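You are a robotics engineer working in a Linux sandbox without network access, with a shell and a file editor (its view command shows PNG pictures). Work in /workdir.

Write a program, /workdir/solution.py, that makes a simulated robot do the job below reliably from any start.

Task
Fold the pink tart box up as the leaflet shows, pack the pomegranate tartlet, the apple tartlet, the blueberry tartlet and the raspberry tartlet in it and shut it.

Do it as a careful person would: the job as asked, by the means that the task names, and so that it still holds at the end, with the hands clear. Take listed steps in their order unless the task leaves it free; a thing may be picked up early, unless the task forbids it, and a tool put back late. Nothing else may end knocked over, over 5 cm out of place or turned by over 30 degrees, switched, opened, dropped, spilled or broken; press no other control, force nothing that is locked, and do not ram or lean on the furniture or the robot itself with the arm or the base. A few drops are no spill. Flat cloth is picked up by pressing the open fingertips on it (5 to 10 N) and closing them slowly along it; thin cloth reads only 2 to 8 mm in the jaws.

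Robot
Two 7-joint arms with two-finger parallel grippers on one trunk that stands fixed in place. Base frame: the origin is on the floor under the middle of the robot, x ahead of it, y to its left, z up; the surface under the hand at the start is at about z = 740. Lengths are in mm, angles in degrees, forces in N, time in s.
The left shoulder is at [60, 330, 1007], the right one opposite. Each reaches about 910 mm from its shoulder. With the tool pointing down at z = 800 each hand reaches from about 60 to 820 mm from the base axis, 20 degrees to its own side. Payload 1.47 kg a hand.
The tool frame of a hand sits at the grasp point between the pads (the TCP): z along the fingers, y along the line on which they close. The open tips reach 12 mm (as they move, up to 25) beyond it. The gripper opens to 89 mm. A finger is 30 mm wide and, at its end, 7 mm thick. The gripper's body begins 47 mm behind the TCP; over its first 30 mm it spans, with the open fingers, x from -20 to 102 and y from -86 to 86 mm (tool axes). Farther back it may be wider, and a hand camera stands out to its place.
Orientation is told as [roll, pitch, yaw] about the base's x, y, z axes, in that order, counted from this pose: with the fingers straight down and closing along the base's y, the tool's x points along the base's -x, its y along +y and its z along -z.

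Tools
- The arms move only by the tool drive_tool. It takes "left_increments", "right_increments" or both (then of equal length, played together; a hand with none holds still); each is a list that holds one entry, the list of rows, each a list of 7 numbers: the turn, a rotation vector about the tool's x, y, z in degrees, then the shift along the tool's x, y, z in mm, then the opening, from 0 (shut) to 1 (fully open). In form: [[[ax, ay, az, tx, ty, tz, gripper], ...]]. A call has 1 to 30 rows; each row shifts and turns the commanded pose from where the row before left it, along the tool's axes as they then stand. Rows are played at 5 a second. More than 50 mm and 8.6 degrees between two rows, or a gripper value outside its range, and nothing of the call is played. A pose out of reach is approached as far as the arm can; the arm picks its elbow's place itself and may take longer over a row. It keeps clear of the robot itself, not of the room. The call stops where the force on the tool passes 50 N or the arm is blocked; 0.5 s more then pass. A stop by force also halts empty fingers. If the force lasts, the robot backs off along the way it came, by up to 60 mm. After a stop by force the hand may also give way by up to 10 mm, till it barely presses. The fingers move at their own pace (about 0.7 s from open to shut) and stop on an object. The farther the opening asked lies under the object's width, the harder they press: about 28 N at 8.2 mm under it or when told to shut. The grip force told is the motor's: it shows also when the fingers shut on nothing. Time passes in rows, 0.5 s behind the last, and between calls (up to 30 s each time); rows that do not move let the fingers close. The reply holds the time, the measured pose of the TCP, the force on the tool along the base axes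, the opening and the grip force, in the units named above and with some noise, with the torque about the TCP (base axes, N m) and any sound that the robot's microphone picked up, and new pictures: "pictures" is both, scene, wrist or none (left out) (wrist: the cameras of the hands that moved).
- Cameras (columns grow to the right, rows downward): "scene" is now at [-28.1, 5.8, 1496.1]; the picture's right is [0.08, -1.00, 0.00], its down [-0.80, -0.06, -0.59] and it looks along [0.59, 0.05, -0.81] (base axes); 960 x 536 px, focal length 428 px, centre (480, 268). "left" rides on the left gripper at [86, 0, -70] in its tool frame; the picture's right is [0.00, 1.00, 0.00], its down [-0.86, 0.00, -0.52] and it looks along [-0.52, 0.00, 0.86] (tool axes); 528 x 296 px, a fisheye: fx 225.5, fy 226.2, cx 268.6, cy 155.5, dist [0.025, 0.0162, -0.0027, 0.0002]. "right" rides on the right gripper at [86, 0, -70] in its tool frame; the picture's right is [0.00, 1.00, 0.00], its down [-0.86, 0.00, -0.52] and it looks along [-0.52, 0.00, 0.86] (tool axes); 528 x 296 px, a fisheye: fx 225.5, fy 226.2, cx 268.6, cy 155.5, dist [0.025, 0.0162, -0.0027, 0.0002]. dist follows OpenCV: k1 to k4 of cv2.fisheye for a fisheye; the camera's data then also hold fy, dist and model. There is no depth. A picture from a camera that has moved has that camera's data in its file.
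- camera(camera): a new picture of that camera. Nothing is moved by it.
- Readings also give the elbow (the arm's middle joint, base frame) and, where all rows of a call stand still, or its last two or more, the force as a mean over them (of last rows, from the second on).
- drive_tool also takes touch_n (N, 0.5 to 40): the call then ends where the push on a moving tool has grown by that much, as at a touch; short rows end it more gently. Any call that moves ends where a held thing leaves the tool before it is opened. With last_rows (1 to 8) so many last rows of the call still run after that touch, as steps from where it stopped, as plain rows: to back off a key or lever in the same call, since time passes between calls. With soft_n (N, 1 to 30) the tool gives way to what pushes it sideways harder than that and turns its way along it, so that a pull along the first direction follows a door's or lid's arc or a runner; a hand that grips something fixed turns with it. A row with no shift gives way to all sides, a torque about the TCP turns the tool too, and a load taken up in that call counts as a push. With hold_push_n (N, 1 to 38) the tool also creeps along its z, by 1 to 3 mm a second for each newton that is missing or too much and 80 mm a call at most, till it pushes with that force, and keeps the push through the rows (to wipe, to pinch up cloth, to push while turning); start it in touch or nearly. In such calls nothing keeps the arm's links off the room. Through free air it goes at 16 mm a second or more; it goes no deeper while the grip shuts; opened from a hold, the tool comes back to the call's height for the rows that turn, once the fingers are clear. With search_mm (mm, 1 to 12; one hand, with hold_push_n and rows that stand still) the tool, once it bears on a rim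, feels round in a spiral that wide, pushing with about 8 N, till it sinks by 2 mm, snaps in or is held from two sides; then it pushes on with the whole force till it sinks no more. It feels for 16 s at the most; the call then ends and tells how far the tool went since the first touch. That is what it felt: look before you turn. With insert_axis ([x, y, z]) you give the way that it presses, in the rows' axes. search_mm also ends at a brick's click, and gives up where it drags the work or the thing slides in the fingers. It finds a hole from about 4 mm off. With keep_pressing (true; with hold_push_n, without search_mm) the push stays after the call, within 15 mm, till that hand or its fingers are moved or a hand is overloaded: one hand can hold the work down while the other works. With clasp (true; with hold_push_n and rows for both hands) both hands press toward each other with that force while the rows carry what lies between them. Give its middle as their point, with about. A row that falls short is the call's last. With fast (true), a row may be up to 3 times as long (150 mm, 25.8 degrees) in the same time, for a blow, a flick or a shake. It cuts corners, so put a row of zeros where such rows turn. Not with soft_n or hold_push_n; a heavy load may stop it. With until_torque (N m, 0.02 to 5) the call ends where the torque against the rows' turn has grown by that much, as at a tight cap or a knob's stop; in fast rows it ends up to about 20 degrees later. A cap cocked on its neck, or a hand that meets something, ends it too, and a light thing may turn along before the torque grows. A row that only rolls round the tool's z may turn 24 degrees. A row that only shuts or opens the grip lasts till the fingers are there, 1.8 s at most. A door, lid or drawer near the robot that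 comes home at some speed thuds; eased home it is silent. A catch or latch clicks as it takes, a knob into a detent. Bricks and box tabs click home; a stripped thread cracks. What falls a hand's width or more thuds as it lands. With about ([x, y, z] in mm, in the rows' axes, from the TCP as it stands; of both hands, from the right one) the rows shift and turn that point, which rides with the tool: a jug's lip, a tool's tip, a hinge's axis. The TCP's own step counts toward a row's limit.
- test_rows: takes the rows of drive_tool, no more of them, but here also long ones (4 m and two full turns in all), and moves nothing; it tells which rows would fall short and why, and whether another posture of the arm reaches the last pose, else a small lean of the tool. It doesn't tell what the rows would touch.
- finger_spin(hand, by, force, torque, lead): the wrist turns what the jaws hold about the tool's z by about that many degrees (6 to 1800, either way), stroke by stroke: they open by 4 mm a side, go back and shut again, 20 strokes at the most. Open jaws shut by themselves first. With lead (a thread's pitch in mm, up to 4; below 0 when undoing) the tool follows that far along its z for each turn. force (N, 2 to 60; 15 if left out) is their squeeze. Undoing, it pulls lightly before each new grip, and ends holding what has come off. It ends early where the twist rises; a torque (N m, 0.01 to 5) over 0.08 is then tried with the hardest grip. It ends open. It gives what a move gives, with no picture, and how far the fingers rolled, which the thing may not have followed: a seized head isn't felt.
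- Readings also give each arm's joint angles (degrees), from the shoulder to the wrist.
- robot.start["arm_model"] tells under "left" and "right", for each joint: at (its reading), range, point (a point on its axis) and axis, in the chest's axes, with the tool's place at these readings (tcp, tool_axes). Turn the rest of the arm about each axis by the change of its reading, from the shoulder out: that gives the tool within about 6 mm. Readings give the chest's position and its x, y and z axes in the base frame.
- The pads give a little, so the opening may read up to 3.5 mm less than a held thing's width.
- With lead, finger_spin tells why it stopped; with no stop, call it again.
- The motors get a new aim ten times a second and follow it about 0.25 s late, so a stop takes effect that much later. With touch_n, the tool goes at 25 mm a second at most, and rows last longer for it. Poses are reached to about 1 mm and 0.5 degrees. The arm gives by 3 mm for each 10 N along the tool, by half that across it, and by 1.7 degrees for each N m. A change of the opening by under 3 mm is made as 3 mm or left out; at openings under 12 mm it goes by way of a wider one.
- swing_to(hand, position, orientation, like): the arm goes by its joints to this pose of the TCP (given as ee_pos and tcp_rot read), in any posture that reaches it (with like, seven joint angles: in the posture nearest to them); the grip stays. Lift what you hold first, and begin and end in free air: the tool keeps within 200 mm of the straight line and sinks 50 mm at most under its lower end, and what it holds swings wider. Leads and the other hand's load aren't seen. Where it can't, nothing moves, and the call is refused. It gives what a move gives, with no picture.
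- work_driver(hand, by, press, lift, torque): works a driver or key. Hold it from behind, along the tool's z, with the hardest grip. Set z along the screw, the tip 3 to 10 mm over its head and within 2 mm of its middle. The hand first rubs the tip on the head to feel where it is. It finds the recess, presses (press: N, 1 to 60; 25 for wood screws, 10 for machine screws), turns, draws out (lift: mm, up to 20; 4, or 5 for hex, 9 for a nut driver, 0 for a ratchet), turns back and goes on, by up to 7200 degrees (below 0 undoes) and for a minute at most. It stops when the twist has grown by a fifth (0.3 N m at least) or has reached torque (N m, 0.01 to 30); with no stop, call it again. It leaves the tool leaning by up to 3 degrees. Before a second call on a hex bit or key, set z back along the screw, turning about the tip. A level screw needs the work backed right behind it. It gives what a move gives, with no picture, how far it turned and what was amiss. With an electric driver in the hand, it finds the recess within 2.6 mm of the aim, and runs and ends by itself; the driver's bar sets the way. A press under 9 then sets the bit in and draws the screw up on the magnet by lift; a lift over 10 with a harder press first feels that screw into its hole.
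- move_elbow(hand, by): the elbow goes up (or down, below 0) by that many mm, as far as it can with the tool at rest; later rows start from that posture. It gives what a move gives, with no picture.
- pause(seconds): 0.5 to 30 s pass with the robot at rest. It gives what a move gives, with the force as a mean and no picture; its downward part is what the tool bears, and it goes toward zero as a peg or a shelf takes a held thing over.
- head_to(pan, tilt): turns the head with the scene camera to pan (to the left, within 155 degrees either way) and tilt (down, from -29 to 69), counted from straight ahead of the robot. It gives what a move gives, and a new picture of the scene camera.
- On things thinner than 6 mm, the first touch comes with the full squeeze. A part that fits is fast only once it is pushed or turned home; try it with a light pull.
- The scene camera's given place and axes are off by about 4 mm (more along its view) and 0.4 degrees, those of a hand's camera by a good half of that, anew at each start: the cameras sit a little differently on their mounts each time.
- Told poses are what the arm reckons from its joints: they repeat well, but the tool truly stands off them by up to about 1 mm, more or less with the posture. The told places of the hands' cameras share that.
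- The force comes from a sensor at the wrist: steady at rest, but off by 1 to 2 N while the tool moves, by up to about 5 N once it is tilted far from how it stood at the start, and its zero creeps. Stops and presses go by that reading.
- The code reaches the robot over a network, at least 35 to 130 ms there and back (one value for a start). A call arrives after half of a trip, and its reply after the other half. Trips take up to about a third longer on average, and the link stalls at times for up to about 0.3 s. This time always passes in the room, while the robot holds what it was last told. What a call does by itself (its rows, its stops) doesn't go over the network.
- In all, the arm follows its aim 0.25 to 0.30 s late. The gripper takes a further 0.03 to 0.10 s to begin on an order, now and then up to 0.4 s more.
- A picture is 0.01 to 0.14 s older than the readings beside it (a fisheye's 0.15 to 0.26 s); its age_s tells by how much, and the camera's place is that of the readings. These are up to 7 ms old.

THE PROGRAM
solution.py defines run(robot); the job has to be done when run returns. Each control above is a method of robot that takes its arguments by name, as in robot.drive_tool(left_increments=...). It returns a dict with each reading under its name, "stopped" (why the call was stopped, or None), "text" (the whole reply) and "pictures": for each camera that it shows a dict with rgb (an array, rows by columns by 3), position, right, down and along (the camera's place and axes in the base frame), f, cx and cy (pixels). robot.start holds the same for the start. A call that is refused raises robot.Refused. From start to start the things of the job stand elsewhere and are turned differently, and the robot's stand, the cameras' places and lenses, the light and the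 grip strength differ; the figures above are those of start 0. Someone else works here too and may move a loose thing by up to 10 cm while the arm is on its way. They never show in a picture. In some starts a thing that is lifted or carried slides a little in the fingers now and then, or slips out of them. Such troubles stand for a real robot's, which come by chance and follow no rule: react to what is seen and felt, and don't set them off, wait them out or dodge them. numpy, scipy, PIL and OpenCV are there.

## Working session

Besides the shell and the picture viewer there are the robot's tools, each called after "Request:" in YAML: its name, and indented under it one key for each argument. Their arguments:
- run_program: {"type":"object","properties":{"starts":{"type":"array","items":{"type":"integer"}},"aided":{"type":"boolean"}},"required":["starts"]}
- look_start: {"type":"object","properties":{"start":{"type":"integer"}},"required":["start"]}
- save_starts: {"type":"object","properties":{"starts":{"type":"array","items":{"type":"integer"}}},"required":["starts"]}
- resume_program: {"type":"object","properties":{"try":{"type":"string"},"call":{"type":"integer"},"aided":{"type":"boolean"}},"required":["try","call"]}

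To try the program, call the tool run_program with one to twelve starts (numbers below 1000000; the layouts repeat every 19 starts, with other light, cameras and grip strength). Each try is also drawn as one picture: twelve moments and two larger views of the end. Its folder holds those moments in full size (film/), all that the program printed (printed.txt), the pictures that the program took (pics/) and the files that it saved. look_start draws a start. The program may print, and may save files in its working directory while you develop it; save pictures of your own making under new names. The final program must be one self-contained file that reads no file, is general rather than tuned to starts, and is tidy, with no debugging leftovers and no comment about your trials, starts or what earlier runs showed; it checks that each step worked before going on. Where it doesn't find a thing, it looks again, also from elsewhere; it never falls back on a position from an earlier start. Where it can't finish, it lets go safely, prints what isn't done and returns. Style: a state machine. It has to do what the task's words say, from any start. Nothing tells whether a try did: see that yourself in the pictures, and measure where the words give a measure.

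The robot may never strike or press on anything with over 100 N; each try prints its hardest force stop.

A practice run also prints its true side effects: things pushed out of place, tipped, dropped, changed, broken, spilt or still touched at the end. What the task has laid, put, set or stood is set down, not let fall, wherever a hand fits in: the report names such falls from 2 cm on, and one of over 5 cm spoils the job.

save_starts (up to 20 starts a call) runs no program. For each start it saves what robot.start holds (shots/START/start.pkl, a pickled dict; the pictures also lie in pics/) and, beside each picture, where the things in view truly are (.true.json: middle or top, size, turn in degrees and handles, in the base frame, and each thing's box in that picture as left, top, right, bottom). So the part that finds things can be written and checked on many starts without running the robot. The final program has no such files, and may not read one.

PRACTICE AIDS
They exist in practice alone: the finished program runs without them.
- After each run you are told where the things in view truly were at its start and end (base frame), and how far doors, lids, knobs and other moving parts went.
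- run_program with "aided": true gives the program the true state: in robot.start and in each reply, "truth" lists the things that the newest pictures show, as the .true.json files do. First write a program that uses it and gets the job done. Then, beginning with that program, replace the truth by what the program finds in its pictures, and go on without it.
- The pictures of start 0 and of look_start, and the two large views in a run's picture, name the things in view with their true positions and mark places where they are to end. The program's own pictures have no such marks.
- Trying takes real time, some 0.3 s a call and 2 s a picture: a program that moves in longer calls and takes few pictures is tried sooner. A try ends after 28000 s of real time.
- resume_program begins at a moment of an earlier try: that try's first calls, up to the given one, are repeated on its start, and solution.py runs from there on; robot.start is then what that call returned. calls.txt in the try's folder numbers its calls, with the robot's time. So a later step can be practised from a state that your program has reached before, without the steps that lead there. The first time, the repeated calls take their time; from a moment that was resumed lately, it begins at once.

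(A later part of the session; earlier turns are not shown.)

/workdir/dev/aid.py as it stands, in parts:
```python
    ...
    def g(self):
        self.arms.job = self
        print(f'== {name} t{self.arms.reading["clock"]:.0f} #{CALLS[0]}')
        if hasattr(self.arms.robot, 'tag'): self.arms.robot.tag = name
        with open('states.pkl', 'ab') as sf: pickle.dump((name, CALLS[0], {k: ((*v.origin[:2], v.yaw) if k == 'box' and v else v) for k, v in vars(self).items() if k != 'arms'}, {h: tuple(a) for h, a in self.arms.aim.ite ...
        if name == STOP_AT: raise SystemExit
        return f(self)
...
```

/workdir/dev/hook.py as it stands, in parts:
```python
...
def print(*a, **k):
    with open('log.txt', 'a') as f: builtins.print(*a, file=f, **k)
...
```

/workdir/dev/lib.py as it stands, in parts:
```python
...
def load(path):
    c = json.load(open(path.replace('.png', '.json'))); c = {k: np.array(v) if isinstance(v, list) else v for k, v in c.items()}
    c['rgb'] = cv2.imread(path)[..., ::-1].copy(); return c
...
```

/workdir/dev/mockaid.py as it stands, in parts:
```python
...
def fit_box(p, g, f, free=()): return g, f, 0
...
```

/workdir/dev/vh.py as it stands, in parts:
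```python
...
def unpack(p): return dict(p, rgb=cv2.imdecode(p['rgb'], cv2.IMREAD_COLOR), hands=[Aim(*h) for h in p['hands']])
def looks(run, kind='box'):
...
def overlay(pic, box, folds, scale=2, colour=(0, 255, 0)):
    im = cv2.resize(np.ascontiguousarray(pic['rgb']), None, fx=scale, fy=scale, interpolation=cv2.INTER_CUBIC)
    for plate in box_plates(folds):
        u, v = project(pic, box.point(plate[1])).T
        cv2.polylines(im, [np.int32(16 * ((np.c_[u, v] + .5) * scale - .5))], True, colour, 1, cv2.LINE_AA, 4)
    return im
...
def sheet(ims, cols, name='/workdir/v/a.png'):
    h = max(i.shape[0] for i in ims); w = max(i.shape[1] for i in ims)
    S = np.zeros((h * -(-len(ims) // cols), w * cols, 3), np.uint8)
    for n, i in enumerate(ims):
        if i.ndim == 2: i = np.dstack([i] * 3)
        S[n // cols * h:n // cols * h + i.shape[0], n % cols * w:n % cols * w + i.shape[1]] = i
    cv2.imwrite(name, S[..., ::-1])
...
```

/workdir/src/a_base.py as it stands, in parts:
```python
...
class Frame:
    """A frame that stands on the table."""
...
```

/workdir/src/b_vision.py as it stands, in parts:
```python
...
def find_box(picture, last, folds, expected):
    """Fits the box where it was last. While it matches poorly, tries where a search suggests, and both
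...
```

```bash
cd /workdir && for d in runs/034* runs/033*; do echo -n "$d: "; awk '/^== place_blank/{p=1;next} /^==/{p=0} p&&/^   box/{printf "%s | ", $0}' $d/log.txt | sed 's/err.*tilt[^|]*|/|/; s/box //g; s/  */ /g' | cut -c1-250; echo; done | grep .; sed -n '/== place_blank t51/,/== place_blank t86/p' runs/034_start163/log.txt | cut -c1-160
```

```text
runs/034_start152:  [472.1 -86.6] -3.1 m1 | [ 442.1 -216.7] -0.8 m1 | [ 438.9 -240.2] -0.6 m1 | 
runs/034_start153:  [458.1 -22.2] -6.4 m1 | [ 443.4 -165.5] -0.7 m1 | [ 440.7 -189.1] -0.4 m1 | 
runs/034_start154:  [455.2 -12.1] 14.7 m1 | [ 449.6 -164.9] 4.4 m1 | [ 442.2 -188.2] 1.0 m1 | 
runs/034_start156:  [451. 40.1] 2.4 m1 | [ 446.3 -113.6] 1.1 m1 | [ 443.3 -138.8] 0.6 m1 | 
runs/034_start157:  [337.1 87.4] 2.5 m1 | [371.1 -61.4] 1.2 m1 | [371.2 -85.1] 0.1 m1 | 
runs/034_start158:  [426.5 -0.3] 17.0 m1 | [ 437.1 -161.3] 5.1 m1 | [ 432.3 -187.4] 1.0 m1 | 
runs/034_start162:  [529.5 -47.3] 20.2 m1 | [ 501.5 -127.1] 5.2 m1 | [ 493.8 -138.6] 1.4 m1 | 
runs/034_start163:  [454.6 -52.6] 30.2 m1 | [ 453.7 -128.3] 9.6 m1 | [ 449.9 -138.4] 5.4 m1 | [ 448.2 -140.3] 4.6 m1 | [ 448.2 -140.7] 4.3 m1 | [ 447.6 -141.1] 4.1 m1 | [ 447.7 -141. ] 3.9 m1 | [ 446.5 -142.3] 3.5 m1 | [ 447.1 -142.2] 3.5 m1 | [ 446.7 -142.1] 3.4 m1 | 
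runs/034_start167:  [398.8 -37. ] -1.0 m1 | [399.5 -80.2] -0.2 m1 | [399.2 -89.3] 0.3 m1 | 
runs/034_start168:  [401.8 67.8] 19.1 m1 | [ 428.5 -106. ] 5.9 m1 | [ 423.6 -135.9] 1.4 m1 | 
runs/034_start169:  [ 344.2 -109.5] 7.3 m1 | [ 393.4 -217.9] 2.5 m1 | [ 397.5 -237.8] 0.6 m1 | 
runs/034_start170:  [ 391.1 -181.4] 16.5 m1 | [ 396.8 -275.2] 4.0 m1 | [ 394.1 -291.4] 0.8 m1 | 
runs/033_start135:  [453.4 -9.7] 14.5 m1 | 
runs/033_start136:  [473.9 -59. ] 23.7 m1 | 
runs/033_start137:  [451.3 38.1] 2.1 m1 | 
runs/033_start138:  [338.1 87.5] 2.5 m1 | 
runs/033_start139:  [425.8 -2.7] 17.5 m1 | 
runs/033_start140:  [ 409.7 -184.9] -5.4 m1 | 
runs/033_start141:  [438.5 -78.9] 7.4 m1 | 
runs/033_start142:  [436.4 30.9] -11.0 m1 | 
runs/033_start144:  [453. -51.1] 30.0 m1 | 
runs/033_start145:  [ 363.9 -138.7] 0.2 m1 | 
runs/033_start146:  [439.1 -35.9] 17.6 m1 | 
runs/033_start147:  [ 477. -178.1] 18.3 m1 | 
== place_blank t51 #29
  #30 t52 drive L [-39.   50.  196.4] F[ 0.2  0.1 -0.4] o0.0/21.8 e1288
   box [ 453.7 -128.3] 9.6 m1
  #32 t55 drive L [-0.1 49.9 75.1] F[ 0.2  0.1 -0.4] o88.9/0.1 e1231
  #33 t56 drive L [ 0.2 49.8  7.3] F[0.4 0.2 0.7] o88.9/0.1 e1204
  #34 t58 drive L [-1.2 50.6  2.9] F[-0.1  2.  12.9] o89.3/0.2 e1204
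  #35 t59 drive L [-0.  52.2  2.7] F[-0.5  4.  13.1] o89.7/1.8 e1201
  #36 t60 drive L [ 0.3 49.6  3. ] F[-0.2  3.7 12. ] o89.7/0.8 e1198
  #37 t61 drive L [ 0.4 50.8  2.8] F[ 0.2  3.8 11.5] o89.7/0.8 e1196
  #38 t62 drive L [-1.9 51.7 71.4] F[ 0.2  0.1 -0.2] o88.9/0.1 e1226
== place_blank t62 #38
  #39 t64 drive L [-38.3  50.  196. ] F[ 0.4 -0.1 -0.3] o0.0/22.7 e1288
   box [ 449.9 -138.4] 5.4 m1
  #41 t66 drive L [ 0.4 49.5 74.1] F[-0.1 -0.1 -0.5] o88.9/0.1 e1226
  #42 t68 drive L [ 0.2 49.4  6.2] F[ 0.1  0.1 -0.4] o88.9/0.2 e1200
  #43 t70 drive L [-0.5 50.4  2.9] F[-0.1  0.7 12.3] o89.3/0.7 e1200
  #44 t71 drive L [ 0.6 50.8  2.8] F[-1.7  4.  13.6] o89.3/1.1 e1198
  #45 t72 drive L [ 0.7 51.   2.7] F[ 0.4  3.2 11.6] o89.3/1.1 e1198
  #46 t73 drive L [ 0.6 50.9  2.9] F[ 1.1  4.  12. ] o89.3/1.0 e1197
  #47 t74 drive L [-2.6 50.5 71.6] F[-0.1 -0.2 -0.5] o88.9/0.2 e1227
== place_blank t74 #47
  #48 t76 drive L [-38.9  49.9 195.8] F[ 0.4 -0.3  0.2] o0.0/22.8 e1288
   box [ 448.2 -140.3] 4.6 m1
  #50 t78 drive L [-0.1 50.5 73.9] F[ 0.5  0.1 -0.3] o88.9/0.2 e1227
  #51 t79 drive L [ 0.3 50.3  6.4] F[ 0.1 -0.1 -0.3] o88.9/0.0 e1201
  #52 t82 drive L [-1.2 51.   2.9] F[-1.3  2.1 13.2] o89.3/0.7 e1200
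  #53 t82 drive L [ 0.1 50.8  2.8] F[-1.6  3.  11.9] o89.3/1.2 e1199
  #54 t84 drive L [-0.  50.5  2.6] F[-1.3  2.2 11.7] o89.7/1.5 e1197
  #55 t84 drive L [ 0.4 50.6  2.5] F[-0.6  3.7 12.5] o89.7/1.2 e1198
  #56 t86 drive L [-0.7 51.3 70.7] F[ 0.2 -0.1 -0.7] o88.9/0.1 e1227
== place_blank t86 #56
```

```bash
cd /workdir && for d in runs/034*; do echo -n "$d: "; grep '^==' $d/log.txt | awk '{print $2}' | uniq -c | awk '{printf "%s%s ", substr($2,1,1) substr($2,index($2,"_")+1,3), $1}'; echo; done; cat runs/034_start152/printed.txt | head
```

```text
runs/034_start152: ssur1 ccal3 frow1 pbla3 ssid2 ssid3 ffro3 fbac3 ssid1 bfro2 rfro1 lfro1 rbac1 llid1 ffla2 fwin3 olid1 ppac9 slid1 clid1 ffin2 
runs/034_start153: ssur1 ccal3 frow1 pbla3 ssid2 ssid3 ffro3 fbac3 ssid1 bfro2 rfro1 lfro1 rbac1 llid1 ffla2 fwin3 olid1 ppac9 slid1 clid1 ffin2 
runs/034_start154: ssur1 ccal3 frow1 pbla3 ssid2 ssid3 ffro3 fbac3 ssid1 bfro2 rfro1 lfro1 rbac1 llid1 ffla2 fwin3 olid1 ppac9 slid1 clid1 ffin2 
runs/034_start156: ssur1 ccal3 frow1 pbla3 ssid2 ssid3 ffro3 fbac3 ssid1 bfro2 rfro1 lfro1 rbac1 llid1 ffla2 fwin3 olid1 ppac9 slid1 clid1 ffin2 
runs/034_start157: ssur1 ccal3 frow1 pbla3 ssid2 ssid3 ffro3 fbac3 ssid1 bfro2 rfro1 lfro1 rbac1 llid1 ffla2 fwin3 olid1 ppac9 slid1 clid1 ffin2 
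runs/034_start158: ssur1 ccal3 frow1 pbla3 ssid2 ssid3 ffro3 fbac3 ssid1 bfro2 rfro1 lfro1 rbac1 llid1 ffla2 fwin3 olid1 ppac9 slid1 clid1 ffin2 
runs/034_start162: ssur1 ccal3 frow1 pbla3 ssid2 ssid3 ffro3 fbac3 ssid1 bfro2 rfro1 lfro1 rbac1 llid1 ffla2 fwin3 olid1 ppac9 slid1 clid1 ffin2 
runs/034_start163: ssur1 ccal3 frow1 pbla10 ffin1 
runs/034_start167: ssur1 ccal3 frow1 pbla3 ssid2 ssid3 ffro3 fbac3 ssid1 bfro2 rfro1 lfro1 rbac1 llid1 ffla2 fwin3 olid1 ppac9 slid1 clid1 ffin2 
runs/034_start168: ssur1 ccal3 frow1 pbla3 ssid2 ssid3 ffro3 fbac3 ssid1 bfro2 rfro1 lfro1 rbac1 llid1 ffla2 fwin3 olid1 ppac9 slid1 clid1 ffin2 
runs/034_start169: ssur1 ccal3 frow1 pbla3 ssid2 ssid3 ffro3 fbac3 ssid1 bfro2 rfro1 lfro1 rbac1 llid1 ffla2 fwin3 olid1 ppac9 slid1 clid1 ffin2 
runs/034_start170: ssur1 ccal3 frow1 pbla3 ssid2 ssid3 ffro3 fbac3 ssid1 bfro2 rfro1 lfro1 rbac1 llid1 ffla2 fwin3 olid1 ppac9 slid1 clid1 ffin2 
```

```bash
cd /workdir && python - <<'EOF'
import glob,re,numpy as np
for d in sorted(glob.glob('runs/03[0-9]_*')+glob.glob('runs/029*')):
    try: L=open(d+'/log.txt').read().splitlines()
    except: continue
    st=''; last=None; J=[]; T={}
    for l in L:
        if l.startswith('=='): st=l.split()[1]
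        m=re.match(r'   box \[\s*(\S+)\s+(\S+?)\s*\] (\S+)',l)
        if m:
            p=np.array([float(m[1]),float(m[2])])
            if last is not None and np.linalg.norm(p-last)>9 and st not in('place_blank','raise_back'): J.append(f'{st}:{np.round(p-last)}')
            last=p
        if l.startswith('   tartlets'):
            for n,x,y in re.findall(r' ([pabr])\[\s*([-\d.]+)\s+([-\d.]+)',l):
                p=np.array([float(x),float(y)])
                if n in T and np.linalg.norm(p-T[n])>9 and p[0]>540: J.append(f'{st}/{n}:{np.round(p-T[n])}')
                T[n]=p
    print(d[5:],*J[:6])
EOF
```

```text
029_start19
029_start24 lock_front:[-4. 48.] lay_lid:[  3. -13.] fold_wings:[10. -7.] open_lid:[-1. 21.] shut_lid:[ -4. 102.] check_lid:[   3. -118.]
029_start26 recover:[12.  3.]
030_start114 lock_front:[ 1. 40.] fold_wings:[ 8. -6.] open_lid:[-6. 11.]
030_start115 lock_front:[-2. 43.] fold_wings:[ 7. -7.] open_lid:[-5. 10.]
030_start118 lock_front:[-3. 41.]
030_start119 lock_front:[-2. 39.] recover:[ 5. -9.]
030_start121 lock_front:[ 0. 44.] fold_wings:[ 9. -5.]
030_start124 lock_front:[-5. 47.] open_lid:[-4. 10.]
030_start127 lock_front:[-3. 40.] fold_wings:[ 8. -6.] open_lid:[-5. 10.] recover:[ 4. -9.]
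030_start129 lock_front:[-5. 49.] fold_wings:[ 9. -7.] open_lid:[-3. 11.]
031_start118
032_start118
033_start135 fold_wings:[ 9. -6.] open_lid:[-8. 10.]
033_start136 fold_wings:[ 7. -6.] open_lid:[-3. 10.]
033_start137 recover:[12.  1.] fold_wings:[ 7. -7.] open_lid:[-6. 11.] finish:[7. 9.]
033_start138
033_start139 open_lid:[-4. 11.] pack/p:[352. -24.] pack/p:[310.  49.] pack/p:[313.  56.] pack/p:[326.  98.] pack/p:[326.  96.]
033_start140 fold_wings:[ 8. -8.] open_lid:[-6. 11.]
033_start141 fold_wings:[ 9. -6.] open_lid:[-6. 10.]
033_start142 finish:[12. -0.]
033_start144 fold_wings:[ 7. -7.] pack/a:[   1. -185.]
033_start145 fold_wings:[ 8. -8.] open_lid:[-5. 12.]
033_start146 fold_wings:[ 8. -8.] open_lid:[-6. 11.]
033_start147 fold_wings:[ 7. -7.] open_lid:[-5. 10.]
034_start152 fold_wings:[ 7. -6.] open_lid:[-6.  8.]
034_start153 fold_wings:[ 7. -6.] open_lid:[-4. 10.]
034_start154 fold_wings:[ 6. -8.] open_lid:[-5.  9.]
034_start156 fold_wings:[ 9. -8.] open_lid:[-7. 10.]
034_start157 fold_wings:[ 7. -6.] open_lid:[-4.  9.] finish:[12. -3.]
034_start158 open_lid:[-4.  9.]
034_start162 fold_wings:[10. -6.] open_lid:[-7.  8.]
034_start163
034_start167 fold_wings:[ 9. -4.] open_lid:[-6.  7.] finish:[ 9. -7.]
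034_start168 fold_wings:[ 7. -7.] open_lid:[-6.  8.]
034_start169 open_lid:[-3.  9.]
034_start170 open_lid:[-4.  9.]
```

View /workdir/runs/034_start170/film.png

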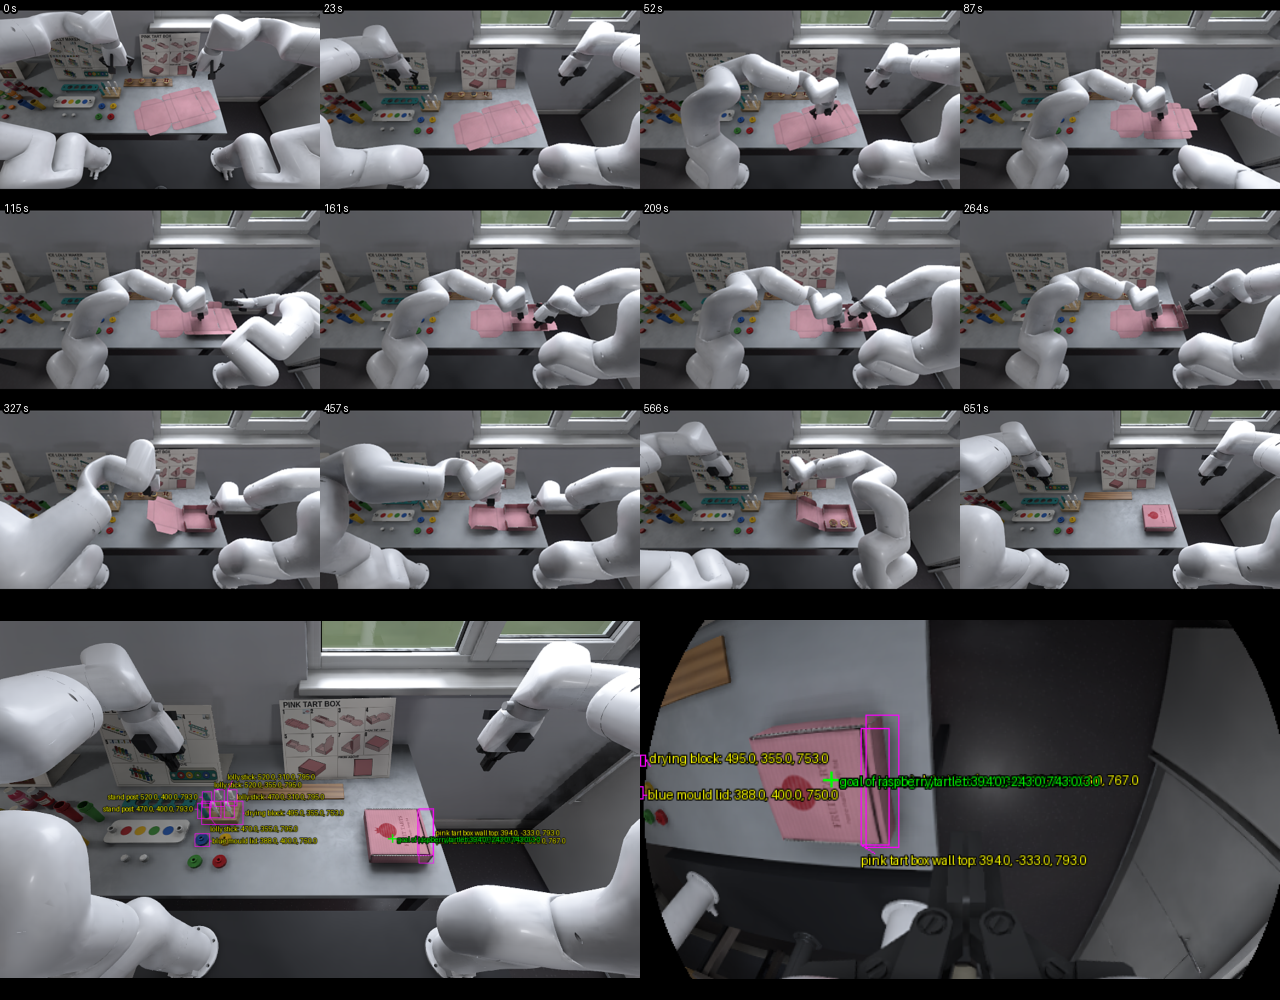

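```bash
cd /workdir && cat > dev/tb.py <<'EOF'
exec(open('/workdir/dev/vh.py').read())
from multiprocessing import Pool
def one(d):
    run=d.split('/')[-1]; S=[]
    with open(d+'/states.pkl','rb') as f:
        while True:
            try: S.append(pickle.load(f))
            except EOFError: break
    out=[]; ims=[]
    for k in looks(run,'tartlets'):
        nxt=[s for s in S if s[1]>=k['call']][0]; v=nxt[2]
        if nxt[0] not in('pack',) or v['box'] is None: continue
        box=Frame(*v['box'])
        if np.linalg.norm((k['centre']-box.origin)[:2])>1: continue
        p=dict(unpack(k['picture']),tartlets=list(v['tartlets'].values()))
        f=fit_box(p,box,v['folds']); g=find_box(p,Frame(*(box.origin[:2]+(50,-60)),8),v['folds'],{})
        out.append(f"{np.r_[(f.box.origin-box.origin)[:2],f.box.yaw-box.yaw]}m{f.mismatch*100:.0f}/{np.linalg.norm(g.box.origin-box.origin):.0f}")
        ims.append(overlay(p,f.box,f.folds,1))
    return run,out,ims
if __name__=='__main__':
    R=Pool(6).map(one,sorted(glob.glob('/workdir/runs/034*')))
    for run,out,_ in R: print(run,*out)
    sheet(R[0][2]+R[5][2][:2],3)
EOF
time OMP_NUM_THREADS=1 python dev/tb.py
```

```text
034_start152 [0.  1.1 0.1]m1/2 [ 0.6  0.7 -0. ]m1/1 [-1.3  1.4  0.7]m6/2 [-2.6  2.2 -0.4]m1/3
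034_start153 [-1.4 -0.6 -0. ]m1/2 [-1.3 -2.4 -0.1]m0/3 [-2.4 -0.4  0.6]m5/2 [-1.5 -2.3 -0.3]m1/13
034_start154 [-0.2  0.6  0.1]m1/2 [-0.4 -2.2  0.1]m1/3 [-1.9 -0.6  0.6]m3/2 [-1.6 -1.1  0. ]m1/14
034_start156 [0.8 0.3 0.1]m1/1 [-0.7  0.6  0. ]m1/1 [-2.2  1.7  1.1]m7/3 [-2.2  0.8 -0.1]m1/2
034_start157 [ 0.8 -1.2  0.1]m1/1 [ 1.5 -1.8 -0. ]m1/3 [-0.2 -1.3  0.6]m4/1 [ 0.2 -0.9 -0.1]m1/12
034_start158 [ 2.3 -1.   0.3]m1/1 [ 2.6 -1.3  0.2]m1/3 [1.  0.4 1.4]m7/1 [0.7 0.  0. ]m1/1
034_start162 [-1.5  1.2  0. ]m1/3 [-1.8  1.1  0. ]m1/2 [-3.9  2.5  0.9]m3/25 [-0.8  1.1 -0.7]m0/17
034_start163
034_start167 [ 1.  -0.9  0.1]m2/0 [1.1 0.3 0. ]m1/1 [ 0.9 -1.6  1. ]m3/1 [0.8 0.5 0.6]m1/1
034_start168 [ 1.1 -1.5  0.2]m1/3 [-0.3 -0.4 -0. ]m1/1 [0.5 1.  0.4]m4/2 [-1.7  1.1 -0.3]m1/2
034_start169 [-0.2 -0.3 -0.2]m1/1 [-0.6 -0.7 -0.3]m0/1 [-1.6  0.   0.4]m4/2 [-2.5  0.3 -0.6]m1/6
034_start170 [1.  0.8 0.1]m2/1 [ 2.   0.2 -0. ]m1/2 [1.3 1.6 0.6]m4/2 [ 1.   1.5 -0.2]m1/2
real	0m50.115s
user	1m37.047s
sys	0m1.774s
```

View /workdir/v/a.png

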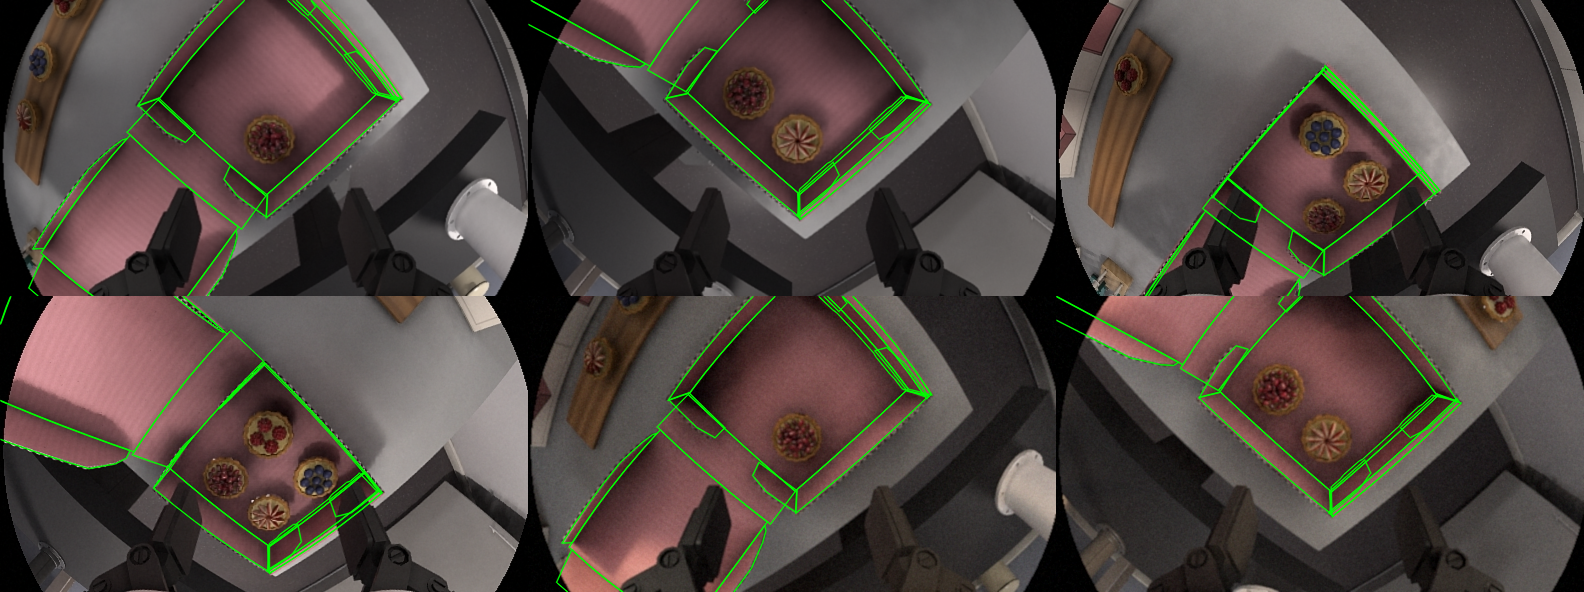

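```bash
cd /workdir && grep -n -B9 -A26 'left the tool' runs/033_start138/log.txt | awk -F'[-:]' '$1>330' | cut -c1-250 | head -70; echo; sed -n '/== pack/,$p' runs/034_start152/log.txt | head -26 | cut -c1-200
```

```text
== pack t482 #220
  #221 t485 drive R [  2.7 -86.7  21.2] F[-0.4 -0.2  0.5] o27.5/0.0 e1295
  #222 t486 drive R [  2.1 -86.6  94.4] F[-0.5 -0.1  0.4] o27.5/0.1 e1304
  #223 t489 drive R [  19.6 -259.1  170.3] F[-0.3 -0.2  0.7] o0.0/22.7 e1304
  #224 t491 drive R [  19.8 -259.9  220. ] F[-0.1  0.   0.3] o0.0/22.6 e1305
  #225 t492 drive R [  30.7 -252.2  258.9] F[-0.5  0.1  0.3] o0.0/22.9 e1305
  #226 t495 drive L [249.5 347.3 219.4] F[0.  0.2 0.4] o78.1/0.1 e1240
   tartlets a[691.2  57.5   8. ] p[685.2 150.2   8. ] missing []
  #228 t497 drive L [248.8 347.4  89.3] F[0.3 0.3 0.6] o78.1/0.1 e1213
   tartlets a[691.   57.2   8. ] p[685.1 149.6   8. ] missing []
  #230 t498 drive L [249.2 346.6  61.6] F[0.3 0.2 0.3] o68.0/0.1 e1205
  #231 t501 drive L [249.1 345.6  19.3] F[0.6 0.2 0.5] o68.0/0.0 e1188
  #232 t502 drive L [249.6 345.5  17.9] F[0.3 0.4 0.5] o60.1/0.0 e1188
  #233 t504 drive L [250.5 345.2  15.9] F[0.1 0.2 1. ] o48.0/5.1 e1187 j[32, 43, -18, 93, 20, 37, -11] stopped in row 4 (left hand): the held thing left the tool; the commanded pose is now the measure
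  #234 t505 drive L [251.9 346.   15.5] F[ 0.2 -0.   2.3] o46.9/3.1 e1187
  #235 t506 drive L [251.  345.9  54.2] F[0.4 0.5 0.5] o46.9/2.2 e1203
  #236 t513 drive L [-32.5  33.7  66.6] F[0.4 0.7 0. ] o46.9/2.6 e1241
  #237 t514 drive L [-32.9  33.3  21.2] F[0.3 0.3 0. ] o46.9/2.8 e1224
  #238 t516 drive L [-33.7  33.7  10.1] F[0.4 0.4 0.3] o46.9/2.1 e1219 j[66, 34, -11, 107, 8, 30, 6] stopped in row 6 (left hand): the force on the tool changed by as much as was asked; the commanded 
  #239 t517 drive L [-34.   34.1  12.7] F[0.3 0.2 0.4] o62.0/0.1 e1219
  #240 t520 drive L [-34.4  34.6 145. ] F[0.4 0.6 0.4] o78.1/0.1 e1260
   tartlets p[ 403.2 -164.1    0. ] missing []
== pack t520 #241
== pack t520 #241
  #242 t521 drive L [-34.6  34.1 219.5] F[0.4 0.3 0.4] o78.1/0.0 e1271
  #243 t524 drive L [255.  254.4 219.3] F[0.2 0.3 0.3] o78.1/0.0 e1206
```

```bash
cd /workdir && grep -n '^pack:' runs/033_start138/log.txt | cut -c1-200; n=$(grep -n '^pack:' runs/033_start138/log.txt | head -1 | cut -d: -f1); sed -n "$((n-8)),$((n+30))p" runs/033_start138/log.txt | cut -c1-300; grep -h 'drive . .*o4[5-9]' runs/034*/log.txt | sed 's/.* o\(4[0-9.]*\)\/\([0-9.]*\).*/\2/' | sort -n | awk '{a[NR]=$1} END{print NR, a[1], a[int(NR*.05)], a[int(NR/2)], a[int(NR*.95)], a[NR]}'
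```

```text
273:pack: stopped in row 5 (right hand): the held thing left the tool; the commanded pose is now the measured one
   tartlets p[570.7 182.5   8. ]e[ 0.7 -0.5] a[570.7  91.4   8. ]e[0.7 0.4] missing ['b', 'r']
  #232 t489 drive R [210.  229.   88.7] F[-0.5 -0.2 -0.6] o78.1/0.1 e1123
   tartlets p[570.6 183.8   8. ]e[0.6 0.8] missing ['a', 'b', 'r']
  #234 t490 drive R [209.6 231.4  61.6] F[-0.6 -0.5 -0.3] o68.0/0.0 e1113
  #235 t493 drive R [210.4 231.2  18.8] F[-0.5 -0.2  0. ] o68.0/0.0 e1096
  #236 t494 drive R [210.7 231.3  17.2] F[-0.6 -0.1  0.1] o60.1/0.1 e1096
  #237 t496 drive R [210.9 231.5  15.7] F[-0.6 -0.2  1.9] o48.2/2.7 e1096
  #238 t497 drive R [210.6 232.1  54.5] F[-0.7 -0.5 -0.4] o47.5/0.1 e1112 j[22, 62, 43, 62, -44, 60, 19] stopped in row 5 (right hand): the held thing left the tool; the commanded pose is now the measured one
pack: stopped in row 5 (right hand): the held thing left the tool; the commanded pose is now the measured one
== recover t497 #238
  #239 t499 drive R [210.3 231.8  57. ] F[-0.8 -0.4 -0.4] o61.6/0.1 e1112
  #240 t500 drive R [203.5 224.6 110.6] F[-0.5 -0.2 -0.3] o61.6/0.0 e1140
  #241 t502 drive R [203.2 224.9 250.9] F[-0.3 -0.3 -0.4] o61.6/0.1 e1151
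  #242 t504 drive R [ 24.2 -60.2 246.9] F[-0.4 -0.9  0.1] o0.0/19.6 e1266
  #243 t506 move_ R [ 24.  -59.7 246.4] F[ 0.1 -0.4  0.1] o0.0/19.9 e1288 j[16, -28, 21, 139, 2, 56, 35] by27
   box [360.5 -43.2] 0.0 m1 err [ 0.5 -1.2] 1.0 tilt 0
== pack t506 #244
  #245 t508 drive R [144.9  87.7 226.3] F[-0.5 -0.5  0.1] o0.0/20.1 e1281
   tartlets p[569.6 181.4   8. ]e[-1.4 -0.6] r[569.6 -92.2   8. ]e[1.6 0.8] b[569.6  -1.    8. ]e[ 0.6 -0. ] a[569.6  90.2   8. ]e[-0.4 -0.8] missing []
  #247 t511 drive R [210.7 224.4 218.9] F[-0.5 -0.3 -0.2] o78.5/0.1 e1152
   tartlets p[572.2 184.    8. ]e[1.2 2. ] a[570.7  91.4   8. ]e[0.7 0.4] missing ['b', 'r']
  #249 t513 drive R [213.7 226.3  88.4] F[-0.3 -0.3 -0.4] o78.5/0.1 e1133
   tartlets p[570.6 182.3   8. ]e[-0.4  0.3] missing ['a', 'b', 'r']
  #251 t514 drive R [212.6 225.   60.6] F[-0.4 -0.3 -0.3] o68.4/0.0 e1128
  #252 t516 drive R [212.1 225.   18.9] F[-0.4 -0.2 -0.5] o68.4/0.0 e1109
  #253 t518 drive R [212.4 225.2  17.1] F[-0.3 -0.3 -0.6] o60.5/0.2 e1109
  #254 t520 drive R [212.6 225.7  16.3] F[-0.5 -0.5  1.2] o47.9/2.1 e1110
  #255 t521 drive R [212.7 225.5  53.7] F[-0.3 -0.2 -0.5] o47.9/2.2 e1126
  #256 t527 drive R [-32.1  33.1  66.9] F[-0.8 -0.8 -0.5] o47.9/2.0 e1295
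  #257 t528 drive R [-33.   32.8  20.7] F[ 0.1 -0.8 -0.3] o47.9/2.3 e1282
  #258 t530 drive R [-31.9  32.9  10.3] F[-0.5 -1.  -0.3] o47.5/1.8 e1278 j[20, 15, 33, 137, -32, 36, 125] stopped in row 6 (right hand): the force on the tool changed by as much as was asked; the commanded pose now lies on the row's line, as far along as the tool got
  #259 t532 drive R [-32.8  33.3  12.6] F[-0.2 -0.7  0.1] o62.3/0.1 e1278
  #260 t534 drive R [-34.8  34.2 144.1] F[-0.8 -1.3 -0.2] o78.5/0.1 e1302
   tartlets p[328.5 -10.7   0. ]e[ 0.5 -0.7] missing ['a', 'b', 'r']
== pack t534 #261
== pack t534 #261
  #262 t535 drive R [-34.8  33.2 220.6] F[-0.  -1.1  0.1] o78.5/0.0 e1303
  #263 t538 drive R [211.7 135.7 218.1] F[-0.4 -0.3 -0.7] o78.1/0.1 e1223
   tartlets b[568.9   1.3   8. ]e[-0.1  2.3] a[570.4  91.    8. ]e[0.4 0. ] missing ['p', 'r']
228 0.9 1.3 2.0 2.8 5.1
```

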